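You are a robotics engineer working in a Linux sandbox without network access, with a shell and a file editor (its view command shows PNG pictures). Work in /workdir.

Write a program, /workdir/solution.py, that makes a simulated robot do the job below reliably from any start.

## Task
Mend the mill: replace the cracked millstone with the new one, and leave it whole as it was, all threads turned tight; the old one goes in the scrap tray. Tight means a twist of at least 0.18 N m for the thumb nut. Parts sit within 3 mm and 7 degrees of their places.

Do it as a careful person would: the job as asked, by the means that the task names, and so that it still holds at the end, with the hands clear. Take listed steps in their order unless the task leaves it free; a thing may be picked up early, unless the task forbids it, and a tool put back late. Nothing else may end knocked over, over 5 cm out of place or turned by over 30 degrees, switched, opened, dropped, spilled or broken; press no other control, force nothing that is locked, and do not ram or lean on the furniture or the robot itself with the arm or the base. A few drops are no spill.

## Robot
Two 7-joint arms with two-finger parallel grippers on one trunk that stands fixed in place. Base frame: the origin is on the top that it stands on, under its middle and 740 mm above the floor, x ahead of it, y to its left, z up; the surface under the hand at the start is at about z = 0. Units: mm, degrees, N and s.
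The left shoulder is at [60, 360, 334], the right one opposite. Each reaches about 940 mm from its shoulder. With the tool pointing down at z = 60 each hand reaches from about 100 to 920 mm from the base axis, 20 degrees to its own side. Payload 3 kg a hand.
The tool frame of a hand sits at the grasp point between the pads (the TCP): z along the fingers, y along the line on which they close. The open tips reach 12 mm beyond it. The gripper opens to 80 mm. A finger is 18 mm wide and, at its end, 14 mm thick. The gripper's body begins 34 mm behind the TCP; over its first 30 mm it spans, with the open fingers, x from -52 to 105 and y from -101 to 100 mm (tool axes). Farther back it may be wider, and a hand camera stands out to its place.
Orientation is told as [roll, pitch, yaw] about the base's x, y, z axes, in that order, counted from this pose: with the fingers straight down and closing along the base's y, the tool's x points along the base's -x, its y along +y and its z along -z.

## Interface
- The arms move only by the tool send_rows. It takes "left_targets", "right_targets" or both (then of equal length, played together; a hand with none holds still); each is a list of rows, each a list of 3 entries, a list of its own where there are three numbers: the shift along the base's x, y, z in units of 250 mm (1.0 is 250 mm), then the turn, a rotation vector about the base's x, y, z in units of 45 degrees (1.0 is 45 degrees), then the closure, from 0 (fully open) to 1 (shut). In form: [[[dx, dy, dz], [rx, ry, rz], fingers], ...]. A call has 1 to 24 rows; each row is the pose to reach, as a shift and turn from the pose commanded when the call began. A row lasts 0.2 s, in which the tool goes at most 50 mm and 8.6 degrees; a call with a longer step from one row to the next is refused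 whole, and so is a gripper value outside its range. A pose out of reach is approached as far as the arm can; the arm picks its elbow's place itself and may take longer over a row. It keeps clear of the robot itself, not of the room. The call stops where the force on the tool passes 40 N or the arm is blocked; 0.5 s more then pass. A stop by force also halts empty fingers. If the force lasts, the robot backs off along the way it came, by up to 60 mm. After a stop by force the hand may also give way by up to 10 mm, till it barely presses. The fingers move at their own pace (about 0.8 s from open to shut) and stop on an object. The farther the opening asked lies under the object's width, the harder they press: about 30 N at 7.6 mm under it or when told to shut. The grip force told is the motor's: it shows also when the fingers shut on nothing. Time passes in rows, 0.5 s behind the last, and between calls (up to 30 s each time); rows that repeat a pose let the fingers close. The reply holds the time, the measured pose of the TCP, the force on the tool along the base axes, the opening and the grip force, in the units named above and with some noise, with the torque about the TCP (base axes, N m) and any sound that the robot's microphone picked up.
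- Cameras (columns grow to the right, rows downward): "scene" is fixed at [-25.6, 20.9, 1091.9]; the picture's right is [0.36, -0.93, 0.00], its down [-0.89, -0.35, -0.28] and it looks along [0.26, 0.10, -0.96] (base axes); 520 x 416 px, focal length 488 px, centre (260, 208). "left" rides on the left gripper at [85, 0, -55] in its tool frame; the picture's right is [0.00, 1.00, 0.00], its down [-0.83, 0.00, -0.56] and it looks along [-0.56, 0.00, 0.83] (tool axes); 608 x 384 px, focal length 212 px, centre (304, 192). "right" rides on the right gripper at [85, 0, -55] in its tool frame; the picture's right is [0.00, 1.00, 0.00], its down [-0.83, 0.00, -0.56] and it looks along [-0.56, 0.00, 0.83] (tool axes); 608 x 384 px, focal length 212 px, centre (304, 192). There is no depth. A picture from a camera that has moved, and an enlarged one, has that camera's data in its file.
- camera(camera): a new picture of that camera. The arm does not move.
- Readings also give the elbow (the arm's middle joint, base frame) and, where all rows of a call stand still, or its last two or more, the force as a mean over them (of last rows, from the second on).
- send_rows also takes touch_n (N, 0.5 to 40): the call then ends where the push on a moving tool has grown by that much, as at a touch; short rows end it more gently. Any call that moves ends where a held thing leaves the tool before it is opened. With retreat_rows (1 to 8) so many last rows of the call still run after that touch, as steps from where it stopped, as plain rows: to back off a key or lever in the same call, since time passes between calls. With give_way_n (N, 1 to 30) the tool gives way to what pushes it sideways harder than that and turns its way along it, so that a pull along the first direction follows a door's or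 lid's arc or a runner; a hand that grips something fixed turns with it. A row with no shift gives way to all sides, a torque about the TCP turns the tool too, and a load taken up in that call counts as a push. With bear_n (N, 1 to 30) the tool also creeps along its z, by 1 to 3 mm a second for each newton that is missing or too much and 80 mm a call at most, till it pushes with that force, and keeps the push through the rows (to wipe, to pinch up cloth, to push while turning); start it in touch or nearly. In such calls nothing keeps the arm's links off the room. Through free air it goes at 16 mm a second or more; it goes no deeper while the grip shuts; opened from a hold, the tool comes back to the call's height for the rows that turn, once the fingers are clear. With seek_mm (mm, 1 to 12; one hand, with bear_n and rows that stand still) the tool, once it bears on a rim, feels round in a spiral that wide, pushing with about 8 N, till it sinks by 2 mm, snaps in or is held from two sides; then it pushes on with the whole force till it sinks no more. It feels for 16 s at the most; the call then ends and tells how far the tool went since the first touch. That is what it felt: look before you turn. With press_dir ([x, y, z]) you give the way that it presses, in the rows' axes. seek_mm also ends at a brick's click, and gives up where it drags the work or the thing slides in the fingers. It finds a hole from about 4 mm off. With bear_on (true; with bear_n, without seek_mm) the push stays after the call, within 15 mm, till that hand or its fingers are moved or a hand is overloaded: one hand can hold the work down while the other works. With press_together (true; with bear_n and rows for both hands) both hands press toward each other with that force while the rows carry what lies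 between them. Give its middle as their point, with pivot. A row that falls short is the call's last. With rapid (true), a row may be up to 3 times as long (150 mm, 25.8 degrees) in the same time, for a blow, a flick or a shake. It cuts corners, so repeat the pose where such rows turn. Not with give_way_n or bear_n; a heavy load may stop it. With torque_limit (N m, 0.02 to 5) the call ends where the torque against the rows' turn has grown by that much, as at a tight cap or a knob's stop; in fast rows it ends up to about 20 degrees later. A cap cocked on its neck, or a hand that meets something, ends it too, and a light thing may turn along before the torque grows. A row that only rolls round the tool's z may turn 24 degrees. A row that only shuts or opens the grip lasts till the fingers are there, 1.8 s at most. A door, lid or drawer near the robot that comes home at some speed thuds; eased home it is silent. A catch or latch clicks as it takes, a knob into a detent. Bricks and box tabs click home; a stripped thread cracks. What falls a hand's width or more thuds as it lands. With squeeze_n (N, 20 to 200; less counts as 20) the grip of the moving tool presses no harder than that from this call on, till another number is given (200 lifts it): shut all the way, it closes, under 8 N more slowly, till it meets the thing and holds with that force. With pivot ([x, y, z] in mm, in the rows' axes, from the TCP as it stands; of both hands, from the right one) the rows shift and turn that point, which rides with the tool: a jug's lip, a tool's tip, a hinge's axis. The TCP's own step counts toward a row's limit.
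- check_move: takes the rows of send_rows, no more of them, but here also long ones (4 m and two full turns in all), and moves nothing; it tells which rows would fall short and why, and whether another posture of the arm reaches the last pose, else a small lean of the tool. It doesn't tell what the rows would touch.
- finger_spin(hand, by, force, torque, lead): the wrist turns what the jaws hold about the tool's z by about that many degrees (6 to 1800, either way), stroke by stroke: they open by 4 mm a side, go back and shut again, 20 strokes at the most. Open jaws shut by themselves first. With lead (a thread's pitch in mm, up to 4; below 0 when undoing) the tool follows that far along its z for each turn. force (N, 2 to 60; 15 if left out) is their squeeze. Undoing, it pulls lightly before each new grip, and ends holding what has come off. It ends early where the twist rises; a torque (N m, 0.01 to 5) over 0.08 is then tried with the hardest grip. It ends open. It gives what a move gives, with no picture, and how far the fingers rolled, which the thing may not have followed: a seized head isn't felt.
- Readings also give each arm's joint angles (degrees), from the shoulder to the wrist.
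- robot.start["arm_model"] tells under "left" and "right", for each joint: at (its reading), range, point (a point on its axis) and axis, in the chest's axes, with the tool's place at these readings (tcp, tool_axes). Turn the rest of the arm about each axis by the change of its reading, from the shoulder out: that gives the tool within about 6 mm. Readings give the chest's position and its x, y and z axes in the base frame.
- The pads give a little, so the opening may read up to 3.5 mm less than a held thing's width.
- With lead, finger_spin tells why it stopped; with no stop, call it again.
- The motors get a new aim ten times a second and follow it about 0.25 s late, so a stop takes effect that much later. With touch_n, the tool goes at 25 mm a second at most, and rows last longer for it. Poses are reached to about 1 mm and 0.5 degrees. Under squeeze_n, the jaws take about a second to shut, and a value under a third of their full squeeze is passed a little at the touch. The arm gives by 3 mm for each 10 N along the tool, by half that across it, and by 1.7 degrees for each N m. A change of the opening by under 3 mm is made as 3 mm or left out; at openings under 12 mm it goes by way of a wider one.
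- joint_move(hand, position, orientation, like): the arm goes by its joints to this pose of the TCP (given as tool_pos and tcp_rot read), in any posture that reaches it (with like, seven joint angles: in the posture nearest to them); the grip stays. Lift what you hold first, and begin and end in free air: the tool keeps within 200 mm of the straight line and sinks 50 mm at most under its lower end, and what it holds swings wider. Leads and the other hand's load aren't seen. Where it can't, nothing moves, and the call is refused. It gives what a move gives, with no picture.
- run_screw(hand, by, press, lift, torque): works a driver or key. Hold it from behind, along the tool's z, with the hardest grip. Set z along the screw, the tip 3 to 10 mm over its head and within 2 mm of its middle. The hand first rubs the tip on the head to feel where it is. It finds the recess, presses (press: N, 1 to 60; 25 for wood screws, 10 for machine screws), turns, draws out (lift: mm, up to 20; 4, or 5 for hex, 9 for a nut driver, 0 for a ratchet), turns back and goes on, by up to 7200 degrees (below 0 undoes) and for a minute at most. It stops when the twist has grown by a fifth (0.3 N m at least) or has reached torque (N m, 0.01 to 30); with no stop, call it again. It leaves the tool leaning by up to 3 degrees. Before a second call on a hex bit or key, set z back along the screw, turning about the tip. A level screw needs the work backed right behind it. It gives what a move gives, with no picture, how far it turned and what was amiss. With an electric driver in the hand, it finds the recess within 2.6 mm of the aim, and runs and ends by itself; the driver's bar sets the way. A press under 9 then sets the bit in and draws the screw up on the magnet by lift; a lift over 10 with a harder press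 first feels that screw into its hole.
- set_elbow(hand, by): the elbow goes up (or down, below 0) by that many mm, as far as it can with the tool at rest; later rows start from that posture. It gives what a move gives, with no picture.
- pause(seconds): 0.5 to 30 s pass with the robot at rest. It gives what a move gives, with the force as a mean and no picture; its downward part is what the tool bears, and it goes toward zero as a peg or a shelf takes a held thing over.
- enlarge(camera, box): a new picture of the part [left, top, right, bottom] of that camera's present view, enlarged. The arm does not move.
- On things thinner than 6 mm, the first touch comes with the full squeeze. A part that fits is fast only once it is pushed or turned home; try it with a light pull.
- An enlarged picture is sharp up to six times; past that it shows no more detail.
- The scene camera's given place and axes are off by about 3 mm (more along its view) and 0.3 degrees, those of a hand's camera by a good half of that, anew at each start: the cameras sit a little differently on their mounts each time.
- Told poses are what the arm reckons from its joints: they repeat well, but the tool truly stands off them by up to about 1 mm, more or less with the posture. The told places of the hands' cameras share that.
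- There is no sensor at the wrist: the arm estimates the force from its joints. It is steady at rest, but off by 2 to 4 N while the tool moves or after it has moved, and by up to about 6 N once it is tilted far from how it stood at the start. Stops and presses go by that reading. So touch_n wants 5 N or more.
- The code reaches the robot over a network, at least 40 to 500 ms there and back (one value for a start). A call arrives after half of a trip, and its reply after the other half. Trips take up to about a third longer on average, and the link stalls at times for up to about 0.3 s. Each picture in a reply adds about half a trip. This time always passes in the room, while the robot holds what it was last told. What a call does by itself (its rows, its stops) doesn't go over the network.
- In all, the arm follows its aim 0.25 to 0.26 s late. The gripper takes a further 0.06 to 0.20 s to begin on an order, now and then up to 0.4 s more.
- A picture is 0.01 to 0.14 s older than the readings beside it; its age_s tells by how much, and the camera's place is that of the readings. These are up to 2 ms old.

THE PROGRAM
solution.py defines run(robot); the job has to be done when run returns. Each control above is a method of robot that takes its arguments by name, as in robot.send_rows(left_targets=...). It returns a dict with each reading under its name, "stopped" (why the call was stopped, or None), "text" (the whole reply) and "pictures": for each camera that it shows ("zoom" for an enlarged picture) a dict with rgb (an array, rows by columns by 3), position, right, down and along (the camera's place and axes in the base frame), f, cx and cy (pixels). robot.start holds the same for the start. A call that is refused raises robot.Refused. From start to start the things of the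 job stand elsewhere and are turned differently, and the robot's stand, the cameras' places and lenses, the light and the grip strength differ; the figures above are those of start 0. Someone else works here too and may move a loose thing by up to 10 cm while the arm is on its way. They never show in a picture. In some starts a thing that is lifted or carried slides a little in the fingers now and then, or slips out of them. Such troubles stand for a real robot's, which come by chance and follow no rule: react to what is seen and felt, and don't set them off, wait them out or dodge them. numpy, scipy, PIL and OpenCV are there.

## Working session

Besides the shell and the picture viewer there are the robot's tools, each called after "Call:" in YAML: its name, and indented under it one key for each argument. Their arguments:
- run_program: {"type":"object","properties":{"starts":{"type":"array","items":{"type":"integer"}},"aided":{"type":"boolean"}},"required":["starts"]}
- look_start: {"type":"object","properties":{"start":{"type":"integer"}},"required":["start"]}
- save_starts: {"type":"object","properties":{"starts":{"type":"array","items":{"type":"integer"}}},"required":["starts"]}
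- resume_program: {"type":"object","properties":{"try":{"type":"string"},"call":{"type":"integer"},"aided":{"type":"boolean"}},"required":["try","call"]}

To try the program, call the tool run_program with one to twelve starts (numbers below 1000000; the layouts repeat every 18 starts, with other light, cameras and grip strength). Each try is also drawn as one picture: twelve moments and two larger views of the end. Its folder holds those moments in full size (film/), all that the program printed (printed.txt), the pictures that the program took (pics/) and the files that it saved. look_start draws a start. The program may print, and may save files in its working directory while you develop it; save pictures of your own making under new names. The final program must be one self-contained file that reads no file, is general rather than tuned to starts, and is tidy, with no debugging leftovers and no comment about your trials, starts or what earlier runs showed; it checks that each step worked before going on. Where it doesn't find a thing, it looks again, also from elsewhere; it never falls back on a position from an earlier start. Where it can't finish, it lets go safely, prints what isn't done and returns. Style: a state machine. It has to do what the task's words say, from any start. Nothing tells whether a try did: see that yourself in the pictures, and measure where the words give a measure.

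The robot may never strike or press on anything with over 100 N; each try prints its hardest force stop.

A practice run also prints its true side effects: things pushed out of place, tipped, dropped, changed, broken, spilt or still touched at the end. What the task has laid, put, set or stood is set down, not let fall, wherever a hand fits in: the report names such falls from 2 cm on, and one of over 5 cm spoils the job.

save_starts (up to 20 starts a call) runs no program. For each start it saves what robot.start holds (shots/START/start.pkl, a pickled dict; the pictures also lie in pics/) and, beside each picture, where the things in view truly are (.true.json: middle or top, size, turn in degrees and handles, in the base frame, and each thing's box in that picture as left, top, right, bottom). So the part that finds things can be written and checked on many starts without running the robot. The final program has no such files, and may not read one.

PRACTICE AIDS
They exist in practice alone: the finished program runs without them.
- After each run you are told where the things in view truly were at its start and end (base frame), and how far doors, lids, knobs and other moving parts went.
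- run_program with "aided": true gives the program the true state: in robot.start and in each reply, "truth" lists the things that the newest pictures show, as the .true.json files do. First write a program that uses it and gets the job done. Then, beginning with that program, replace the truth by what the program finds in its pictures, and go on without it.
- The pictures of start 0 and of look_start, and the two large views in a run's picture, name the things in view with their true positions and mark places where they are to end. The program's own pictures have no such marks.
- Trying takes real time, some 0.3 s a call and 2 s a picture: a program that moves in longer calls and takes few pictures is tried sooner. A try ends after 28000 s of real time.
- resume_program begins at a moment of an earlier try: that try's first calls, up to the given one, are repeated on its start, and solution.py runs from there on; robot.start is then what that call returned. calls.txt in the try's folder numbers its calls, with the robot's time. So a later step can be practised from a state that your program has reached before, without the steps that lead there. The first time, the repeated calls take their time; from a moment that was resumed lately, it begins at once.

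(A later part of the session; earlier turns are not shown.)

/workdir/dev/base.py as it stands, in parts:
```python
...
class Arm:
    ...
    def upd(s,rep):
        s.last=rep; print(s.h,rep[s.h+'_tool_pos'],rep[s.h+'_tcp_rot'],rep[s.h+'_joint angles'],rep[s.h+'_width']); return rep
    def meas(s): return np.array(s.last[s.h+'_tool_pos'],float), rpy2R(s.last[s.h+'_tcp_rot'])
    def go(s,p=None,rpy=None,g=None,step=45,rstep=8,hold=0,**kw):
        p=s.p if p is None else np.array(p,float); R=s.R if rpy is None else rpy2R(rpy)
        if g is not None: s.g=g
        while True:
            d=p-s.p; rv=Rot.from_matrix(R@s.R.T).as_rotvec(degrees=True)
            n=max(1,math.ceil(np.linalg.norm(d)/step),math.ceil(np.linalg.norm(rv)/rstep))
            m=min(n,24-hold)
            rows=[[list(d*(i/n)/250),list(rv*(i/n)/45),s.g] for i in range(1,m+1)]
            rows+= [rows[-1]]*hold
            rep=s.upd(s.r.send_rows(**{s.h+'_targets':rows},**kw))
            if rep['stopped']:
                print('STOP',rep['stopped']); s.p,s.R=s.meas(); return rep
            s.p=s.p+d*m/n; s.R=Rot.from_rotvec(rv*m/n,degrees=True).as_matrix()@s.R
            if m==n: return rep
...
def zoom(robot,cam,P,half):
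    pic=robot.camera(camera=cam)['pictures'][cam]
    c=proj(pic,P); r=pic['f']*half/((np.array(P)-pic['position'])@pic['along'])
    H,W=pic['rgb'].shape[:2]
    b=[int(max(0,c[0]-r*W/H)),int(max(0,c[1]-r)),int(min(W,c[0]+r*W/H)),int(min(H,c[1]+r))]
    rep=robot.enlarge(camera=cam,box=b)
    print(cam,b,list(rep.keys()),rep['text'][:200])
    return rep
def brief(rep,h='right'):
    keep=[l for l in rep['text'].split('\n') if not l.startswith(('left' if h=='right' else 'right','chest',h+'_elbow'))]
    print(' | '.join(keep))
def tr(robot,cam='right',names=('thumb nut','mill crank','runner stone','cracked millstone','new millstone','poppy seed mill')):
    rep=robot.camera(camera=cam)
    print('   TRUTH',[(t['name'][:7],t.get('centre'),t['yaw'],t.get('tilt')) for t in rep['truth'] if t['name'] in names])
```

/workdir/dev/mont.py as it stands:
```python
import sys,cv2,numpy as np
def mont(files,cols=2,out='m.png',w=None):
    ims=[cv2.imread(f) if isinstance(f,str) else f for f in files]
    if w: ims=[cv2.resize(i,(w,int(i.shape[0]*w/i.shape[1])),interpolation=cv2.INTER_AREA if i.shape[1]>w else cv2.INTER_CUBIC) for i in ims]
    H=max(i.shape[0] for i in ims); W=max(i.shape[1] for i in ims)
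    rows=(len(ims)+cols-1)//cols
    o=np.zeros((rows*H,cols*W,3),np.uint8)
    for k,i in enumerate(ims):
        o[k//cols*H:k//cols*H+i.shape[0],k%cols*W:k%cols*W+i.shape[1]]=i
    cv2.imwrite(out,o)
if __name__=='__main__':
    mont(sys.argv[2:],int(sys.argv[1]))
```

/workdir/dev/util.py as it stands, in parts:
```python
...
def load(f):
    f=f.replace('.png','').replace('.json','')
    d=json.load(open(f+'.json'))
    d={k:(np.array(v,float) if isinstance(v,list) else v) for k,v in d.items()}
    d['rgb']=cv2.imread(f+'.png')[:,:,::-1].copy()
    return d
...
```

```bash
cd /workdir; cut -c1-420 runs/005_start0/printed.txt | head -12; cat runs/005_start0/calls.txt; ls runs/005_start0/pics | grep png; cd runs/005_start0/pics;  python3 /workdir/dev/mont.py 2 $(ls *_right.png | sed -n '2p;3p;7p;8p'); mv m.png /workdir/m0.png
```

```text
left [419.4, 479.9, 450.1] [-0.1, 0.0, 0.0] [-2.1, -33.7, -12.8, 132.9, -7.0, 80.3, -11.5] 80.0
right [359.3, 100.2, 259.7] [-0.1, 0.0, 57.2] [38.7, 5.2, 18.6, 123.6, -2.3, 51.5, 1.4] 80.0
right [360.0, 100.1, 199.4] [0.0, 0.0, 57.1] [38.9, 11.0, 18.2, 126.3, -5.0, 43.4, 3.4] 44.0
right [359.8, 100.1, 155.1] [0.0, 0.0, 57.0] [39.5, 16.0, 17.3, 127.3, -7.8, 37.6, 5.3] 44.0
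   TRUTH [('new mil', [283.0, 387.0, 8.0], 24.0, 0), ('runner ', [360.0, 100.0, 107.0], -90.0, 0), ('mill cr', [360.0, 61.0, 142.0], -90.0, 0), ('thumb n', [360.0, 100.0, 145.0], -90.0, 0), ('cracked', [360.0, 100.0, 72.0], -90.0, 0), ('poppy s', [348.0, 100.0, 75.0], -90.0, 0)]
time: 32.3 | right_tool_pos: [360.2, 100.1, 156.4] | right_tcp_rot: [-0.3, -0.1, -122.6] | right_contact_force: [0.3, -0.9, -1.0] | right_mean force: [0.25, -0.89, -1.2] | right_moment: [0.12, 0.08, -0.01] | right_width: 45.6 | right_grip_force: 0.1 | right_joint angles: [8.3, 23.0, 48.7, 126.2, -26.0, 41.2, -162.6] | fingers rolled: -360.0 | strokes: 3
   TRUTH [('new mil', [283.0, 387.0, 8.0], 24.0, 0), ('runner ', [360.0, 100.0, 107.0], -90.0, 0), ('mill cr', [360.0, 60.0, 141.0], -90.0, 3), ('thumb n', [360.0, 100.0, 146.0], -89.0, 0), ('cracked', [360.0, 100.0, 72.0], -90.0, 0), ('poppy s', [348.0, 100.0, 75.0], -90.0, 0)]
time: 66.0 | right_tool_pos: [360.0, 100.3, 158.1] | right_tcp_rot: [-0.2, -0.4, -122.1] | right_contact_force: [0.7, -0.5, -0.9] | right_mean force: [0.73, -0.47, -0.87] | right_moment: [0.08, 0.08, -0.02] | right_width: 45.5 | right_grip_force: 0.2 | right_joint angles: [5.3, 24.4, 51.9, 125.8, -28.5, 42.6, -161.5] | fingers rolled: -360.0 | strokes: 3
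   TRUTH [('new mil', [283.0, 387.0, 8.0], 24.0, 0), ('runner ', [360.0, 100.0, 107.0], -90.0, 0), ('mill cr', [360.0, 60.0, 140.0], -90.0, 3), ('thumb n', [360.0, 100.0, 147.0], -88.0, 0), ('cracked', [360.0, 100.0, 72.0], -90.0, 0), ('poppy s', [348.0, 100.0, 75.0], -90.0, 0)]
time: 99.6 | right_tool_pos: [359.8, 99.8, 159.3] | right_tcp_rot: [0.4, -0.6, -122.1] | right_contact_force: [0.7, -0.4, -0.5] | right_mean force: [0.73, -0.26, -0.46] | right_moment: [-0.01, 0.19, 0.1] | right_width: 45.5 | right_grip_force: 0.0 | right_joint angles: [4.0, 25.0, 53.4, 125.6, -30.1, 43.6, -160.3] | fingers rolled: -360.0 | strokes: 3
   TRUTH [('new mil', [283.0, 387.0, 8.0], 24.0, 0), ('runner ', [360.0, 100.0, 107.0], -90.0, 0), ('mill cr', [360.0, 60.0, 140.0], -90.0, 3), ('thumb n', [360.0, 100.0, 149.0], -88.0, 0), ('cracked', [360.0, 100.0, 72.0], -90.0, 0), ('poppy s', [348.0, 100.0, 75.0], -90.0, 0)]
time: 133.3 | right_tool_pos: [359.6, 99.8, 160.7] | right_tcp_rot: [0.7, -0.7, -122.3] | right_contact_force: [-0.3, -0.7, -0.8] | right_mean force: [-0.23, -0.72, -0.63] | right_moment: [0.07, -0.01, 0.01] | right_width: 45.5 | right_grip_force: 0.2 | right_joint angles: [3.3, 25.3, 54.3, 125.4, -31.0, 44.3, -159.4] | fingers rolled: -360.0 | strokes: 3
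1 1.3 s send_rows
2 3.7 s send_rows
3 4.9 s send_rows
4 6.7 s send_rows
5 7.0 s camera
6 32.3 s finger_spin
7 32.6 s camera
8 66.0 s finger_spin
9 66.3 s camera
10 99.6 s finger_spin
11 99.9 s camera
12 133.3 s finger_spin
13 133.6 s camera
14 166.8 s finger_spin
15 167.1 s camera
16 198.3 s finger_spin
17 198.7 s camera
000_left.png
000_right.png
000_scene.png
006_right.png
009_right.png
012_right.png
015_right.png
018_right.png
021_right.png
024_right.png
```

View /workdir/m0.png

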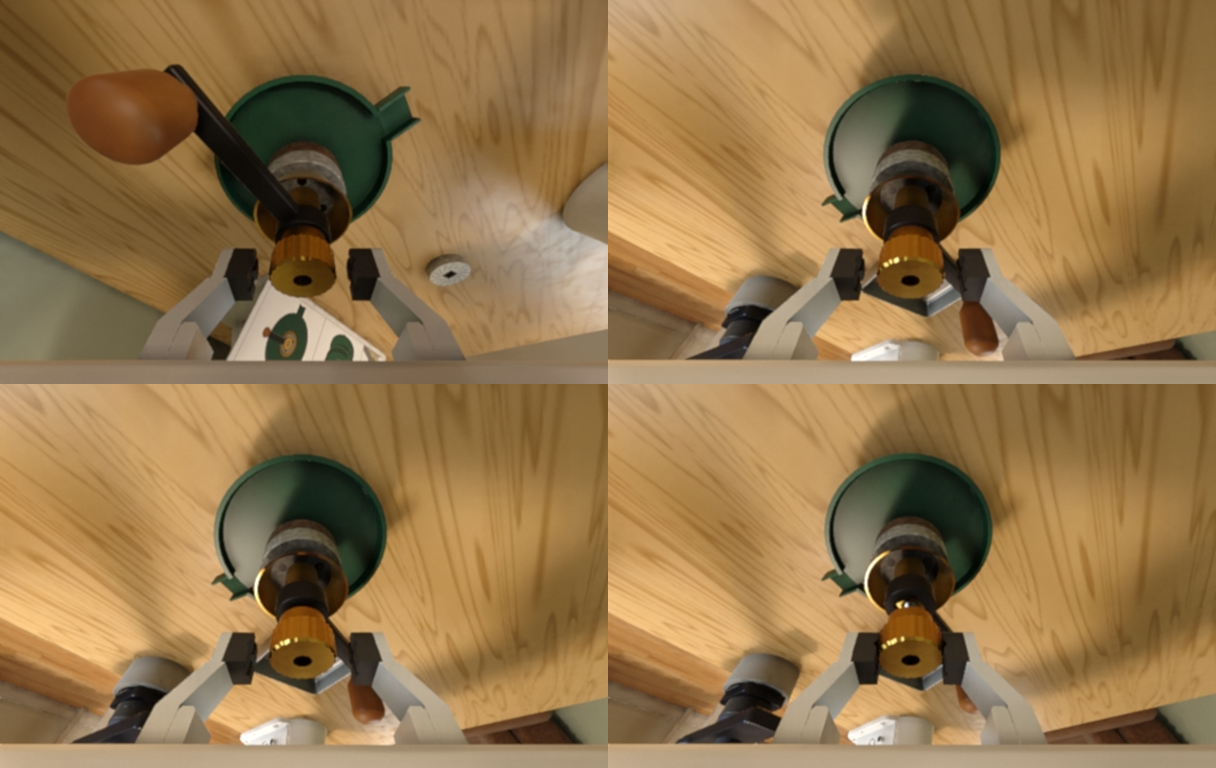

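```bash
cd /workdir; cat dev/base.py > solution.py; cat >> solution.py <<'E'
def put(robot,R,x,y,z,g):
    R.go([x,y,R.p[2]]); R.go([x,y,z+8]); rep=R.go([x,y,z-6],step=3,touch_n=6); brief(rep)
    R.go(g=g,hold=4); R.go([x,y,z+60]); tr(robot)
def run(robot):
    R=Arm(robot,'right'); R.g=1.0
    R.go([360,100,200],[0,0,-122],step=10)
    tr(robot); zoom(robot,'right',[360,100,160],50)
    R.go([360,100,220],[0,0,160]); R.go([360,100,220],[0,0,90])
    put(robot,R,480,-40,23,0.4)
    R.go([480,-40,220]); R.go([360,100,200],[0,0,70])
    zoom(robot,'right',[360,100,135],30)
    R.go([360,100,190],[0,0,90]); R.go([360,100,134],step=10,hold=1)
    brief(R.go(g=1.0,hold=5,squeeze_n=30)); tr(robot)
    brief(R.go([360,100,185],step=5)); tr(robot)
    R.go([360,100,210])
    put(robot,R,420,-140,14,0.4)
    R.go([420,-140,220]); R.go([360,100,200],[0,0,90])
    zoom(robot,'right',[360,100,125],35)
    R.go([360,20,160],[0,-45,90])
    zoom(robot,'right',[360,100,125],35)
    R.go([360,100,200],[0,0,90],g=0.6); R.go([360,100,134],step=10,hold=1)
    brief(R.go(g=1.0,hold=5,squeeze_n=30)); tr(robot)
    brief(R.go([360,100,215],step=5)); tr(robot)
    R.go([360,100,230]);
    put(robot,R,500,60,54,0.6)
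    R.go([500,60,230]); R.go([360,100,220],[0,0,90],g=0)
    zoom(robot,'right',[360,100,100],55)
E
```

```text
(no output)
```

Call:
resume_program:
  try: "005_start0"
  call: 16
  aided: true

```text
start 0: the program ran to its end; ended at 275 s after 53 calls; force stops 0; side effects: none; picture: runs/006_start0/film.png
truly, at the start (base frame, mm): new millstone middle [283.0, 387.0, 8.0], turned 24.0 degrees; runner stone middle [360.0, 100.0, 107.0], turned -90.0 degrees; mill crank middle [360.0, 61.0, 142.0], turned -90.0 degrees; thumb nut middle [360.0, 100.0, 145.0], turned -90.0 degrees; cracked millstone middle [360.0, 100.0, 72.0], turned -90.0 degrees; scrap tray top [243.0, -90.0, 4.0], turned -70.0 degrees; leaflet middle [599.0, 467.0, 133.0], turned -86.0 degrees; poppy seed mill middle [348.0, 100.0, 75.0], turned -90.0 degrees
truly, at the end (base frame, mm): new millstone middle [283.0, 387.0, 8.0], turned 24.0 degrees; runner stone middle [500.0, 60.0, 27.0], turned -90.0 degrees; mill crank middle [420.0, -179.0, 22.0], turned -90.0 degrees; thumb nut middle [480.0, -40.0, 11.0], turned 129.0 degrees; cracked millstone middle [360.0, 100.0, 72.0], turned -90.0 degrees; scrap tray top [243.0, -90.0, 4.0], turned -70.0 degrees; poppy seed mill middle [348.0, 100.0, 75.0], turned -90.0 degrees; scrap tray middle [243.0, -90.0, 15.0], turned -70.0 degrees; leaflet middle [599.0, 467.0, 133.0], turned -86.0 degrees
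8
time: 260.1 | right_tool_pos: [359.9, 99.6, 215.4] | right_tcp_rot: [-0.2, -0.3, 90.3] | right_contact_force: [0.9, 0.0, -3.2] | right_moment: [0.02, 0.18, 0.07] | right_width: 13.8 | right_grip_force: 29.9 | right_joint angles: [16.4, 11.4, 41.0, 126.0, -10.5, 45.4, -26.0] | right joints allow a turn about the tool's z of: [150.0, -210.0]
   TRUTH [('new mil', [283.0, 387.0, 8.0], 24.0, 0), ('runner ', [360.0, 100.0, 188.0], -90.0, 0), ('mill cr', [420.0, -179.0, 22.0], -90.0, 0), ('thumb n', [480.0, -40.0, 11.0], 129.0, 0), ('cracked', [360.0, 100.0, 72.0], -90.0, 0), ('poppy s', [348.0, 100.0, 75.0], -90.0, 0)]
right [359.9, 99.1, 229.8] [-0.2, -0.3, 90.3] [15.9, 9.6, 41.6, 125.6, -8.6, 47.2, -27.3] 13.8
right [499.7, 59.9, 229.3] [0.0, -0.3, 90.0] [11.3, 19.8, 34.6, 112.2, -13.8, 51.9, -37.1] 13.8
right [499.3, 59.7, 62.7] [-0.1, -0.3, 90.0] [18.3, 37.4, 25.2, 112.9, -26.4, 35.1, -29.1] 13.8
right [500.3, 60.0, 53.8] [0.0, -0.3, 89.9] [18.8, 38.6, 24.6, 112.4, -26.9, 34.4, -28.8] 13.8
STOP stopped in row 5 (right hand): the force on the tool changed by as much as was asked; the commanded pose now lies on the row's line, as far along as the tool got
time: 266.8 | right_tool_pos: [500.3, 60.0, 53.8] | right_tcp_rot: [0.0, -0.3, 89.9] | right_contact_force: [-0.3, -0.8, 0.0] | right_moment: [0.11, 0.13, 0.0] | right_width: 13.8 | right_grip_force: 29.8 | right_joint angles: [18.8, 38.6, 24.6, 112.4, -26.9, 34.4, -28.8] | right joints allow a turn about the tool's z of: [200.0, -200.0] | stopped in row 5 (right hand): the force on the tool changed by as much as was asked; the commanded pose now lies on the row's line, as far along as the tool got
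right [500.3, 60.0, 53.8] [0.0, -0.3, 90.0] [18.8, 38.6, 24.6, 112.4, -26.9, 34.4, -28.8] 31.8
right [499.0, 59.2, 113.6] [0.0, -0.4, 89.9] [15.8, 31.4, 28.5, 114.2, -22.6, 39.5, -31.5] 31.8
   TRUTH [('new mil', [283.0, 387.0, 8.0], 24.0, 0), ('runner ', [500.0, 60.0, 27.0], -90.0, 0), ('mill cr', [420.0, -179.0, 22.0], -90.0, 0), ('thumb n', [480.0, -40.0, 11.0], 129.0, 0), ('cracked', [360.0, 100.0, 72.0], -90.0, 0), ('poppy s', [348.0, 100.0, 75.0], -90.0, 0)]
right [499.7, 59.4, 230.1] [0.0, -0.4, 89.9] [11.5, 19.5, 34.2, 112.3, -13.5, 51.8, -37.3] 31.8
right [359.3, 99.0, 219.9] [-0.4, 0.1, 89.9] [17.7, 10.6, 39.8, 125.8, -9.9, 46.2, -25.9] 79.8
right [208, 102, 399, 223] ['stopped', 'text', '3.17 times; it has an f, cx and cy of its own', 'truth', 'pictures'] 3.17 times; it has an f, cx and cy of its own
```

```bash
cd /workdir; d=$(ls -d runs/* | tail -1); echo $d; cut -c1-330 $d/printed.txt | grep -v "f, cx"; ls $d/pics | grep png | tr '\n' ' '
```

```text
runs/006_start0
right [360.0, 99.5, 200.5] [0.1, -0.4, -121.9] [-2.3, 21.0, 60.7, 125.1, -25.2, 47.5, -163.7] 29.2
   TRUTH [('new mil', [283.0, 387.0, 8.0], 24.0, 0), ('runner ', [360.0, 100.0, 107.0], -90.0, 0), ('mill cr', [360.0, 60.0, 140.0], -90.0, 3), ('thumb n', [360.0, 100.0, 188.0], -83.0, 1), ('cracked', [360.0, 100.0, 72.0], -90.0, 0), ('poppy s', [348.0, 100.0, 75.0], -90.0, 0)]
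right [359.8, 99.8, 220.3] [-0.1, -0.2, 160.7] [7.6, 12.9, 50.2, 125.4, -13.3, 46.9, -94.4] 29.2
right [359.8, 99.9, 220.7] [0.1, -0.2, 90.6] [16.6, 10.9, 40.9, 125.6, -9.6, 46.4, -26.9] 29.2
right [480.7, -40.9, 220.3] [0.1, -0.2, 90.1] [3.8, 6.2, 33.5, 130.0, -4.5, 44.9, -49.7] 29.2
right [480.0, -40.2, 31.6] [0.0, -0.2, 90.1] [13.9, 31.8, 20.2, 128.8, -27.0, 23.2, -33.8] 29.2
right [480.1, -39.4, 23.1] [0.1, -0.2, 90.1] [14.7, 33.1, 19.3, 128.2, -27.6, 22.5, -33.3] 29.2
STOP stopped in row 5 (right hand): the force on the tool changed by as much as was asked; the commanded pose now lies on the row's line, as far along as the tool got
time: 212.2 | right_tool_pos: [480.1, -39.4, 23.1] | right_tcp_rot: [0.1, -0.2, 90.1] | right_contact_force: [0.2, 0.6, -0.8] | right_moment: [0.0, 0.12, 0.08] | right_width: 29.2 | right_grip_force: 29.6 | right_joint angles: [14.7, 33.1, 19.3, 128.2, -27.6, 22.5, -33.3] | right joints allow a turn about the tool's z of: [210.0
right [480.6, -40.3, 23.0] [0.1, -0.2, 90.1] [14.5, 33.1, 19.3, 128.3, -27.6, 22.5, -33.4] 48.1
right [479.8, -41.0, 82.7] [0.0, -0.2, 90.1] [9.8, 24.5, 25.4, 131.0, -21.7, 28.3, -37.7] 48.1
   TRUTH [('new mil', [283.0, 387.0, 8.0], 24.0, 0), ('runner ', [360.0, 100.0, 107.0], -90.0, 0), ('mill cr', [360.0, 60.0, 140.0], -90.0, 3), ('thumb n', [480.0, -40.0, 11.0], 129.0, 0), ('cracked', [360.0, 100.0, 72.0], -90.0, 0), ('poppy s', [348.0, 100.0, 75.0], -90.0, 0)]
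right [480.5, -40.8, 220.7] [0.0, -0.3, 90.1] [3.0, 6.2, 34.3, 130.0, -4.6, 44.8, -49.6] 48.1
right [360.0, 99.2, 200.5] [-0.1, 0.3, 70.0] [19.3, 13.1, 38.1, 126.1, -11.8, 44.4, -4.9] 48.1
right [360.5, 99.6, 189.8] [-0.1, 0.4, 90.1] [17.3, 15.0, 40.0, 126.2, -14.4, 43.4, -23.1] 48.1
right [360.3, 99.3, 133.6] [-0.1, 0.4, 90.0] [20.7, 22.0, 35.6, 126.7, -21.6, 37.3, -18.1] 48.1
right [360.3, 99.3, 133.6] [-0.1, 0.3, 90.0] [20.7, 22.0, 35.6, 126.8, -21.6, 37.3, -18.1] 29.4
time: 226.4 | right_tool_pos: [360.3, 99.3, 133.6] | right_tcp_rot: [-0.1, 0.3, 90.0] | right_contact_force: [0.7, -0.1, -0.2] | right_mean force: [0.81, -0.07, -0.09] | right_moment: [0.06, 0.08, 0.04] | right_width: 29.4 | right_grip_force: 29.6 | right_joint angles: [20.7, 22.0, 35.6, 126.8, -21.6, 37.3, -18.1] | right joints
   TRUTH [('new mil', [283.0, 387.0, 8.0], 24.0, 0), ('runner ', [360.0, 100.0, 107.0], -90.0, 0), ('mill cr', [360.0, 60.0, 140.0], -90.0, 3), ('thumb n', [480.0, -40.0, 11.0], 129.0, 0), ('cracked', [360.0, 100.0, 72.0], -90.0, 0), ('poppy s', [348.0, 100.0, 75.0], -90.0, 0)]
right [360.1, 99.4, 185.0] [-0.1, 0.3, 90.0] [17.7, 15.4, 39.5, 126.5, -14.8, 42.6, -22.7] 29.4
time: 229.9 | right_tool_pos: [360.1, 99.4, 185.0] | right_tcp_rot: [-0.1, 0.3, 90.0] | right_contact_force: [0.4, 0.8, -2.7] | right_moment: [-0.09, 0.11, -0.03] | right_width: 29.4 | right_grip_force: 29.9 | right_joint angles: [17.7, 15.4, 39.5, 126.5, -14.8, 42.6, -22.7] | right joints allow a turn about the tool's z of: [15
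   TRUTH [('new mil', [283.0, 387.0, 8.0], 24.0, 0), ('runner ', [360.0, 100.0, 107.0], -90.0, 0), ('mill cr', [360.0, 60.0, 192.0], -90.0, 3), ('thumb n', [480.0, -40.0, 11.0], 129.0, 0), ('cracked', [360.0, 100.0, 72.0], -90.0, 0), ('poppy s', [348.0, 100.0, 75.0], -90.0, 0)]
right [359.3, 99.4, 209.8] [0.0, 0.3, 90.0] [16.6, 12.3, 40.9, 125.8, -11.6, 45.6, -24.9] 29.4
right [419.7, -140.7, 209.7] [-0.1, 0.2, 89.9] [4.0, -11.6, 28.2, 150.5, 8.2, 40.1, -64.5] 29.4
right [420.9, -140.7, 21.5] [-0.1, 0.2, 89.9] [12.0, 23.3, 13.3, 147.8, -30.1, 10.9, -36.1] 29.4
right [420.4, -140.4, 13.1] [0.0, 0.4, 90.0] [13.5, 24.8, 11.6, 147.2, -31.3, 10.0, -34.9] 29.4
STOP stopped in row 5 (right hand): the force on the tool changed by as much as was asked; the commanded pose now lies on the row's line, as far along as the tool got
time: 237.0 | right_tool_pos: [420.4, -140.4, 13.1] | right_tcp_rot: [0.0, 0.4, 90.0] | right_contact_force: [0.1, -0.2, 0.0] | right_moment: [0.16, 0.09, -0.04] | right_width: 29.4 | right_grip_force: 30.1 | right_joint angles: [13.5, 24.8, 11.6, 147.2, -31.3, 10.0, -34.9] | right joints allow a turn about the tool's z of: [230
right [420.5, -140.3, 13.1] [-0.1, 0.4, 90.0] [13.6, 24.8, 11.6, 147.2, -31.4, 10.0, -34.9] 48.4
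right [419.4, -140.0, 74.3] [-0.2, 0.3, 90.0] [3.4, 13.4, 24.3, 151.0, -19.7, 17.7, -44.1] 48.4
   TRUTH [('new mil', [283.0, 387.0, 8.0], 24.0, 0), ('runner ', [360.0, 100.0, 107.0], -90.0, 0), ('mill cr', [420.0, -179.0, 22.0], -90.0, 0), ('thumb n', [480.0, -40.0, 11.0], 129.0, 0), ('cracked', [360.0, 100.0, 72.0], -90.0, 0), ('poppy s', [348.0, 100.0, 75.0], -90.0, 0)]
right [419.1, -140.4, 219.9] [-0.2, 0.2, 90.0] [0.8, -13.5, 31.5, 150.1, 10.2, 41.9, -66.0] 48.4
right [359.4, 100.2, 199.6] [-0.3, -0.2, 89.8] [14.3, 14.1, 43.3, 126.3, -14.1, 43.9, -22.9] 48.4
right [360.3, 20.1, 160.1] [-0.1, -45.1, 90.1] [-36.8, 44.6, 82.9, 155.3, 31.7, -13.6, -91.4] 48.4
right [359.8, 99.7, 200.1] [-0.3, -0.1, 90.2] [17.0, 13.4, 40.4, 126.3, -12.8, 43.8, -24.4] 32.4
right [359.8, 99.8, 133.9] [-0.2, -0.3, 90.3] [20.8, 21.8, 35.5, 127.2, -21.3, 36.3, -18.7] 32.4
right [359.9, 99.8, 134.0] [-0.2, -0.4, 90.3] [20.8, 21.8, 35.5, 127.2, -21.2, 36.3, -18.7] 13.9
time: 255.4 | right_tool_pos: [359.9, 99.8, 134.0] | right_tcp_rot: [-0.2, -0.4, 90.3] | right_contact_force: [1.6, 1.0, 0.1] | right_mean force: [1.21, 1.03, 0.1] | right_moment: [-0.03, 0.21, 0.05] | right_width: 13.9 | right_grip_force: 30.2 | right_joint angles: [20.8, 21.8, 35.5, 127.2, -21.2, 36.3, -18.7] | right joints al
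   TRUTH [('new mil', [283.0, 387.0, 8.0], 24.0, 0), ('runner ', [360.0, 100.0, 107.0], -90.0, 0), ('mill cr', [420.0, -179.0, 22.0], -90.0, 0), ('thumb n', [480.0, -40.0, 11.0], 129.0, 0), ('cracked', [360.0, 100.0, 72.0], -90.0, 0), ('poppy s', [348.0, 100.0, 75.0], -90.0, 0)]
right [359.9, 99.6, 215.4] [-0.2, -0.3, 90.3] [16.4, 11.4, 41.0, 126.0, -10.5, 45.4, -26.0] 13.8
time: 260.1 | right_tool_pos: [359.9, 99.6, 215.4] | right_tcp_rot: [-0.2, -0.3, 90.3] | right_contact_force: [0.9, 0.0, -3.2] | right_moment: [0.02, 0.18, 0.07] | right_width: 13.8 | right_grip_force: 29.9 | right_joint angles: [16.4, 11.4, 41.0, 126.0, -10.5, 45.4, -26.0] | right joints allow a turn about the tool's z of: [150
   TRUTH [('new mil', [283.0, 387.0, 8.0], 24.0, 0), ('runner ', [360.0, 100.0, 188.0], -90.0, 0), ('mill cr', [420.0, -179.0, 22.0], -90.0, 0), ('thumb n', [480.0, -40.0, 11.0], 129.0, 0), ('cracked', [360.0, 100.0, 72.0], -90.0, 0), ('poppy s', [348.0, 100.0, 75.0], -90.0, 0)]
right [359.9, 99.1, 229.8] [-0.2, -0.3, 90.3] [15.9, 9.6, 41.6, 125.6, -8.6, 47.2, -27.3] 13.8
right [499.7, 59.9, 229.3] [0.0, -0.3, 90.0] [11.3, 19.8, 34.6, 112.2, -13.8, 51.9, -37.1] 13.8
right [499.3, 59.7, 62.7] [-0.1, -0.3, 90.0] [18.3, 37.4, 25.2, 112.9, -26.4, 35.1, -29.1] 13.8
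right [500.3, 60.0, 53.8] [0.0, -0.3, 89.9] [18.8, 38.6, 24.6, 112.4, -26.9, 34.4, -28.8] 13.8
STOP stopped in row 5 (right hand): the force on the tool changed by as much as was asked; the commanded pose now lies on the row's line, as far along as the tool got
time: 266.8 | right_tool_pos: [500.3, 60.0, 53.8] | right_tcp_rot: [0.0, -0.3, 89.9] | right_contact_force: [-0.3, -0.8, 0.0] | right_moment: [0.11, 0.13, 0.0] | right_width: 13.8 | right_grip_force: 29.8 | right_joint angles: [18.8, 38.6, 24.6, 112.4, -26.9, 34.4, -28.8] | right joints allow a turn about the tool's z of: [200.0
right [500.3, 60.0, 53.8] [0.0, -0.3, 90.0] [18.8, 38.6, 24.6, 112.4, -26.9, 34.4, -28.8] 31.8
right [499.0, 59.2, 113.6] [0.0, -0.4, 89.9] [15.8, 31.4, 28.5, 114.2, -22.6, 39.5, -31.5] 31.8
   TRUTH [('new mil', [283.0, 387.0, 8.0], 24.0, 0), ('runner ', [500.0, 60.0, 27.0], -90.0, 0), ('mill cr', [420.0, -179.0, 22.0], -90.0, 0), ('thumb n', [480.0, -40.0, 11.0], 129.0, 0), ('cracked', [360.0, 100.0, 72.0], -90.0, 0), ('poppy s', [348.0, 100.0, 75.0], -90.0, 0)]
right [499.7, 59.4, 230.1] [0.0, -0.4, 89.9] [11.5, 19.5, 34.2, 112.3, -13.5, 51.8, -37.3] 31.8
right [359.3, 99.0, 219.9] [-0.4, 0.1, 89.9] [17.7, 10.6, 39.8, 125.8, -9.9, 46.2, -25.9] 79.8
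026_right.png 027_right.png 028_zoom.png 037_right.png 040_right.png 041_zoom.png 046_right.png 048_right.png 056_right.png 059_right.png 060_zoom.png 062_right.png 064_zoom.png 068_right.png 070_right.png 078_right.png 081_right.png 082_zoom.png 
```

```bash
cd /workdir; cd runs/006_start0/pics; python3 /workdir/dev/mont.py 3 028_zoom.png 041_zoom.png 046_right.png 048_right.png 056_right.png 060_zoom.png 064_zoom.png 068_right.png 070_right.png 078_right.png 082_zoom.png 037_right.png; mv m.png /workdir/m0.png
```

```text
(no output)
```

View /workdir/m0.png

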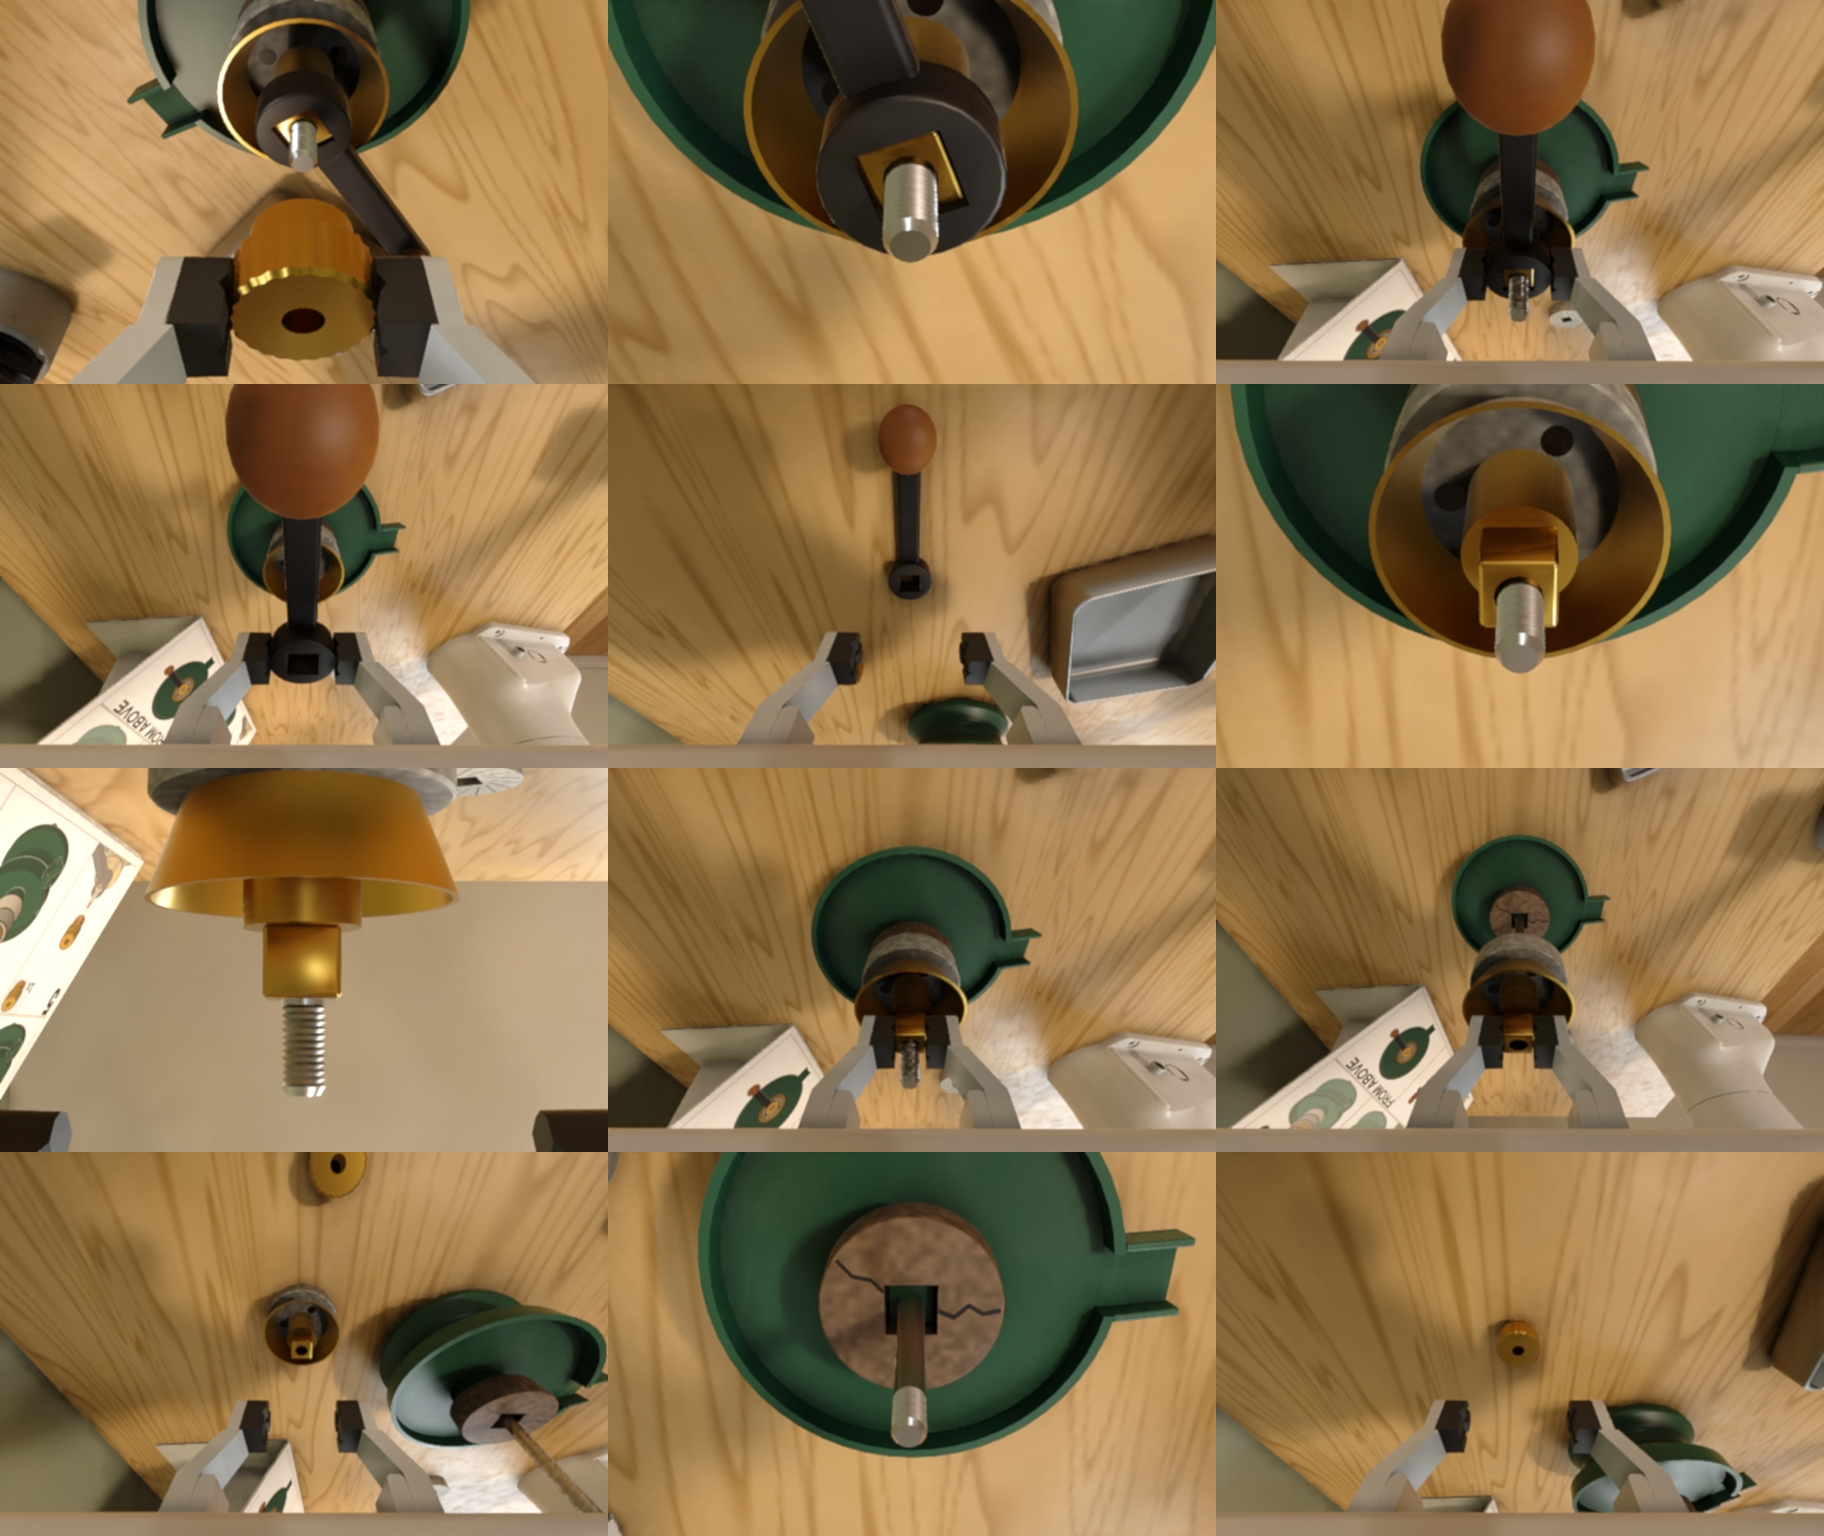

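```bash
cd /workdir; cat > dev/kin.py <<'E'
import numpy as np,pickle
from scipy.spatial.transform import Rotation as Rot
st=pickle.load(open('/workdir/shots/0/start.pkl','rb'))
R0=np.diag([-1.,1.,-1.])
def toolR(yaw,tilt): return Rot.from_euler('xyz',[0,tilt,yaw],degrees=True).as_matrix()@R0
class Chain:
    def __init__(s,m,chest):
        s.at=np.array(m['at']); s.rng=np.array(m['range']); s.pt=np.array(m['point'])+chest; s.ax=np.array(m['axis']); s.ax/=np.linalg.norm(s.ax,axis=1)[:,None]
        s.tcp=np.array(m['tcp'])+chest; s.R=Rot.from_matrix(np.array(m['tool_axes']).T).as_matrix()
    def fk(s,q):
        q=np.atleast_2d(q); n=len(q); R=np.tile(np.eye(3),(n,1,1)); t=np.zeros((n,3)); P=[];A=[]
        for j in range(7):
            P.append(R@s.pt[j]+t); A.append(R@s.ax[j])
            Rj=Rot.from_rotvec(np.radians(q[:,j]-s.at[j])[:,None]*s.ax[j]).as_matrix()
            R=R@Rj; t=P[-1]-R@s.pt[j]
        return R@s.tcp+t,R@s.R,np.stack(P,1),np.stack(A,1)
    def ik(s,p,R,q0,it=60):
        q=np.array(np.atleast_2d(q0),float); mid=s.rng.mean(1); half=(s.rng[:,1]-s.rng[:,0])/2
        for k in range(it):
            t,Rt,P,A=s.fk(q)
            e=np.concatenate([(p-t)/300,Rot.from_matrix(R@Rt.transpose(0,2,1)).as_rotvec()],1)
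            J=np.concatenate([np.cross(A,t[:,None]-P)/300,A],2).transpose(0,2,1)
            Ji=J.transpose(0,2,1)@np.linalg.inv(J@J.transpose(0,2,1)+2e-3*np.eye(6))
            u=(q-mid)/half; pull=-0.3*u**5*(k<it-10)
            dq=(Ji@e[...,None])[...,0]+pull-(Ji@J@pull[...,None])[...,0]
            dq*=np.minimum(1,0.4/np.maximum(1e-9,np.abs(dq).max(1)))[:,None]
            q=np.clip(q+np.degrees(dq),s.rng[:,0]+2,s.rng[:,1]-2)
        return q,np.linalg.norm(e,axis=1)*300
CH={h:Chain(st['arm_model'][h],np.array(st['chest position'])) for h in('left','right')}
if __name__=='__main__':
    np.set_printoptions(precision=0,suppress=True,linewidth=150)
    c=CH['right']
    t,R,P,A=c.fk([20.8,21.8,35.5,127.2,-21.3,36.3,-18.7]); print(t,P)
    for p in ([360,100,75],[219,-7,75],[210,200,75],[303,411,16]):
        az=np.degrees(np.arctan2(p[1]+360,p[0]-60)); print(p,az)
        rel=np.arange(-120,211,30.)
        q0=np.array([[az-15,15,20,125,0,45,-r] for r in rel])
        q,e=c.ik(np.array(p,float),np.stack([toolR(az+r,45) for r in rel]),q0)
        for r,a,b,P in zip(rel,q,e,c.fk(q)[2]): print(r,a,round(b,1),P[3],P[5])
E
python3 dev/kin.py
```

```text
[[360. 100. 134.]] [[[  60. -360.  334.]
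  [  60. -360.  334.]
  [ 170. -318.  628.]
  [ 211. -251.  603.]
  [ 331.   15.  341.]
  [ 331.   15.  341.]
  [ 359.   99.  234.]]]
[360, 100, 75] 56.88865803962798
-120.0 [ 12.  33.  39. 129.  68.  24.  43.] 0.0 [ 270. -261.  564.] [352. -17. 267.]
-90.0 [ 25.  34.  22. 118.  43.  50.  43.] 0.0 [ 265. -231.  553.] [412.  -6. 267.]
-60.0 [ 33.  40.  15. 103.  25.  70.  35.] 0.0 [ 271. -198.  523.] [453.  44. 272.]
-30.0 [40. 47. 13. 89.  8. 86. 22.] 0.0 [ 267. -162.  491.] [454. 110. 279.]
0.0 [48. 50. 12. 83. -7. 93.  5.] 0.0 [ 245. -132.  477.] [413. 166. 283.]
30.0 [ 54.  47.  11.  88. -23.  90. -12.] 0.0 [ 214. -119.  491.] [346. 186. 282.]
60.0 [ 59.  40.   9. 102. -39.  77. -26.] 0.0 [ 184. -125.  524.] [284. 163. 277.]
90.0 [ 65.  32.   3. 117. -57.  59. -36.] 0.0 [ 157. -143.  558.] [251. 109. 272.]
120.0 [ 72.  27.  -8. 128. -82.  38. -38.] 0.0 [ 138. -159.  579.] [260.  51. 270.]
150.0 [  68.   25.  -10.  129. -124.   23.  -27.] 0.0 [ 152. -172.  585.] [297.  24. 277.]
180.0 [  77.   37.  -23.  144.  -11.  -31. -161.] 94.5 [ 148. -121.  539.] [269. -93. 167.]
210.0 [  24.   39.   17.  137.  -46.  -31. -185.] 19.4 [ 289. -232.  528.] [ 341. -108.  159.]
[219, -7, 75] 65.75201120879333
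-120.0 [ 19.  13.  35. 154.  90.  35.  21.] 0.0 [ 176. -269.  626.] [245. -97. 279.]
-90.0 [ 27.  17.  24. 147.  55.  47.  26.] 0.0 [ 190. -256.  615.] [285. -80. 277.]
-60.0 [ 34.  22.  19. 137.  29.  59.  24.] 0.0 [ 202. -232.  599.] [312. -34. 278.]
-30.0 [ 41.  26.  17. 128.  10.  69.  17.] 0.0 [ 201. -204.  584.] [304.  23. 281.]
0.0 [ 50.  27.  16. 125.  -7.  74.   6.] 0.0 [ 182. -180.  578.] [261.  66. 283.]
30.0 [ 58.  26.  15. 128. -23.  73.  -6.] 0.0 [ 154. -172.  584.] [201.  76. 283.]
60.0 [ 63.  22.  15. 136. -41.  66. -15.] 0.0 [ 127. -181.  599.] [150.  49. 281.]
90.0 [ 66.  16.  14. 146. -63.  55. -21.] 0.0 [ 109. -202.  616.] [125.   0. 279.]
120.0 [ 67.  11.   9. 154. -94.  44. -22.] 0.0 [ 102. -225.  629.] [134. -48. 279.]
150.0 [  68.    9.    2.  157. -134.   34.  -15.] 0.0 [ 106. -239.  634.] [162. -75. 282.]
180.0 [  89.   30.  -23.  172.   -6.  -31. -167.] 218.5 [  95. -136.  569.] [ 146. -214.  188.]
210.0 [  19.   33.   21.  167.  -37.  -31. -207.] 118.9 [ 275. -255.  557.] [ 196. -220.  174.]
[210, 200, 75] 75.00492087082402
-120.0 [ 35.  35.  36. 124.  65.  25.  47.] 0.0 [ 228. -185.  553.] [238.  80. 263.]
-90.0 [ 46.  37.  20. 112.  42.  52.  46.] 0.0 [ 217. -159.  538.] [293. 112. 265.]
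-60.0 [52. 45. 15. 95. 24. 73. 37.] 0.0 [ 213. -126.  503.] [317. 174. 271.]
-30.0 [59. 52. 13. 79.  8. 91. 24.] 0.0 [197. -93. 463.] [298. 238. 278.]
0.0 [66. 56. 13. 71. -8. 99.  5.] 0.0 [166. -71. 444.] [239. 279. 283.]
30.0 [ 72.  53.  13.  78. -25.  94. -13.] 0.0 [137. -70. 463.] [168. 278. 282.]
60.0 [ 75.  45.  13.  94. -41.  81. -27.] 0.0 [116. -86. 502.] [117. 236. 277.]
90.0 [ 78.  36.   9. 110. -59.  62. -37.] 0.0 [ 101. -111.  542.] [103. 173. 271.]
120.0 [ 83.  30.  -1. 122. -82.  41. -42.] 0.0 [  91. -133.  567.] [129. 118. 268.]
150.0 [ 133.   53.  -52.  137.   -4.  -23. -117.] 0.0 [ -84. -110.  486.] [142.  21. 193.]
180.0 [  93.   39.  -20.  138.  -12.  -31. -161.] 68.4 [  77. -100.  531.] [184.  -9. 165.]
210.0 [  44.   41.   15.  130.  -51.  -31. -178.] 1.4 [ 237. -157.  518.] [266.  -1. 159.]
[303, 411, 16] 72.50644640009918
-120.0 [65. 71.  4. 59. 57. 46. 73.] 0.0 [195. -64. 360.] [328. 259. 180.]
-90.0 [52. 85. 32. 37. 10. 72. 72.] 36.3 [224. -81. 292.] [384. 262. 187.]
-60.0 [54. 84. 29. 33.  3. 91. 53.] 104.7 [217. -76. 297.] [383. 270. 213.]
-30.0 [ 61.  80.  17.  33.   1. 104.  29.] 152.9 [195. -63. 310.] [343. 293. 239.]
0.0 [ 72.  78.   1.  33.  -1. 109.   0.] 170.0 [158. -49. 317.] [273. 321. 251.]
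30.0 [ 83.  80. -15.  33.  -3. 104. -29.] 152.8 [120. -40. 311.] [201. 338. 239.]
60.0 [ 91.  81. -25.  37.  -7.  90. -52.] 103.9 [ 92. -36. 307.] [156. 340. 214.]
90.0 [ 95.  82. -32.  43. -11.  68. -71.] 33.4 [ 77. -35. 309.] [152. 331. 188.]
120.0 [ 81.  71.  -5.  59. -56.  46. -74.] 0.0 [118. -40. 360.] [196. 301. 180.]
150.0 [ 82.  66. -15.  72. -64.  13. -82.] 0.0 [127. -45. 389.] [260. 253. 171.]
180.0 [  72.   69.   -9.   73.  -50.  -11. -127.] 0.0 [172. -55. 372.] [314. 214. 125.]
210.0 [  31.   89.   55.   72.  -64.   13. -195.] 0.0 [ 296. -138.  292.] [326. 205. 102.]
```

```bash
cd /workdir; python3 - <<'E'
s=open('dev/base.py').read()
s=s.replace("s.last=rep; print(s.h,rep[s.h+'_tool_pos'],rep[s.h+'_tcp_rot'],rep[s.h+'_joint angles'],rep[s.h+'_width']); return rep","s.last=rep; print(rep['time'],rep[s.h+'_tool_pos'],rep[s.h+'_tcp_rot'],[round(a) for a in rep[s.h+'_joint angles']],rep[s.h+'_width'],rep[s.h+'_contact_force'],*[f'{k}:{v}' for k,v in rep.items() if 'sound' in k or 'heard' in k]); return rep")
s=s.replace("print('STOP',rep['stopped'])","print('STOP',rep['stopped'][:90])")
s=s.replace("    print(cam,b,list(rep.keys()),rep['text'][:200])\n","")
s=s.replace("    keep=[l for l in rep['text'].split('\\n') if not l.startswith(('left' if h=='right' else 'right','chest',h+'_elbow'))]","    keep=[l for l in rep['text'].split('\\n') if not l.startswith(('left','right','chest','time'))]")
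open('dev/base.py','w').write(s)
E
cat dev/base.py > solution.py; cat >> solution.py <<'E'
def u(a): return np.array([math.cos(math.radians(a)),math.sin(math.radians(a)),0])
def run(robot):
    rep=robot.pause(seconds=0.5); robot.start.update({k:v for k,v in rep.items() if k.startswith('right')})
    R=Arm(robot,'right')
    M=np.array([360,100,0.]); Z=np.array([0,0,1.]); y=-70
    R.go(M+Z*230,[0,0,10]); R.go(M+2.8*u(y)+Z*190,[0,45,y])
    R.go(M+2.8*u(y)+Z*120,step=25,hold=1); tr(robot,names=())
    R.go(M+2.8*u(y)+Z*80.5,step=10,hold=1)
    R.go(g=1.0,hold=5,squeeze_n=30); tr(robot,names=('cracked millstone',))
    R.go(M+2.8*u(y)+Z*180,step=10); tr(robot,names=('cracked millstone',))
    Tt=np.array([243,-90,0.])
    R.go(Tt+Z*180,[0,30,-70]); R.go(Tt+Z*40); R.go(Tt+Z*18,step=3,touch_n=6)
    R.go(g=0.1,hold=4); R.go(Tt+Z*100); tr(robot,names=('cracked millstone',))
    S=np.array([283,387,0.]); y2=y+24
    R.go(Tt+Z*240,[0,45,y2]); R.go([283,100,240],g=0); R.go(S+Z*200); R.go(S+2.8*u(y2)+Z*50,hold=1); tr(robot,names=('new millstone',))
    R.go(S+2.8*u(y2)+Z*16.5,step=10,hold=1); R.go(g=1.0,hold=5)
    R.go(S+Z*200); tr(robot,names=('new millstone',))
    R.go(M+2.8*u(y)+Z*180,[0,45,y],hold=1); tr(robot,names=('new millstone',))
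    R.go(M+2.8*u(y)+Z*100,step=15,hold=1); tr(robot,names=('new millstone',))
    brief(R.go(M+2.8*u(y)+Z*74,step=3,touch_n=8)); tr(robot,names=('new millstone',))
    R.go(g=0.0,hold=3); R.go(M+2.8*u(y)+Z*180,step=25); tr(robot,names=('new millstone',))
E
```

```text
(no output)
```

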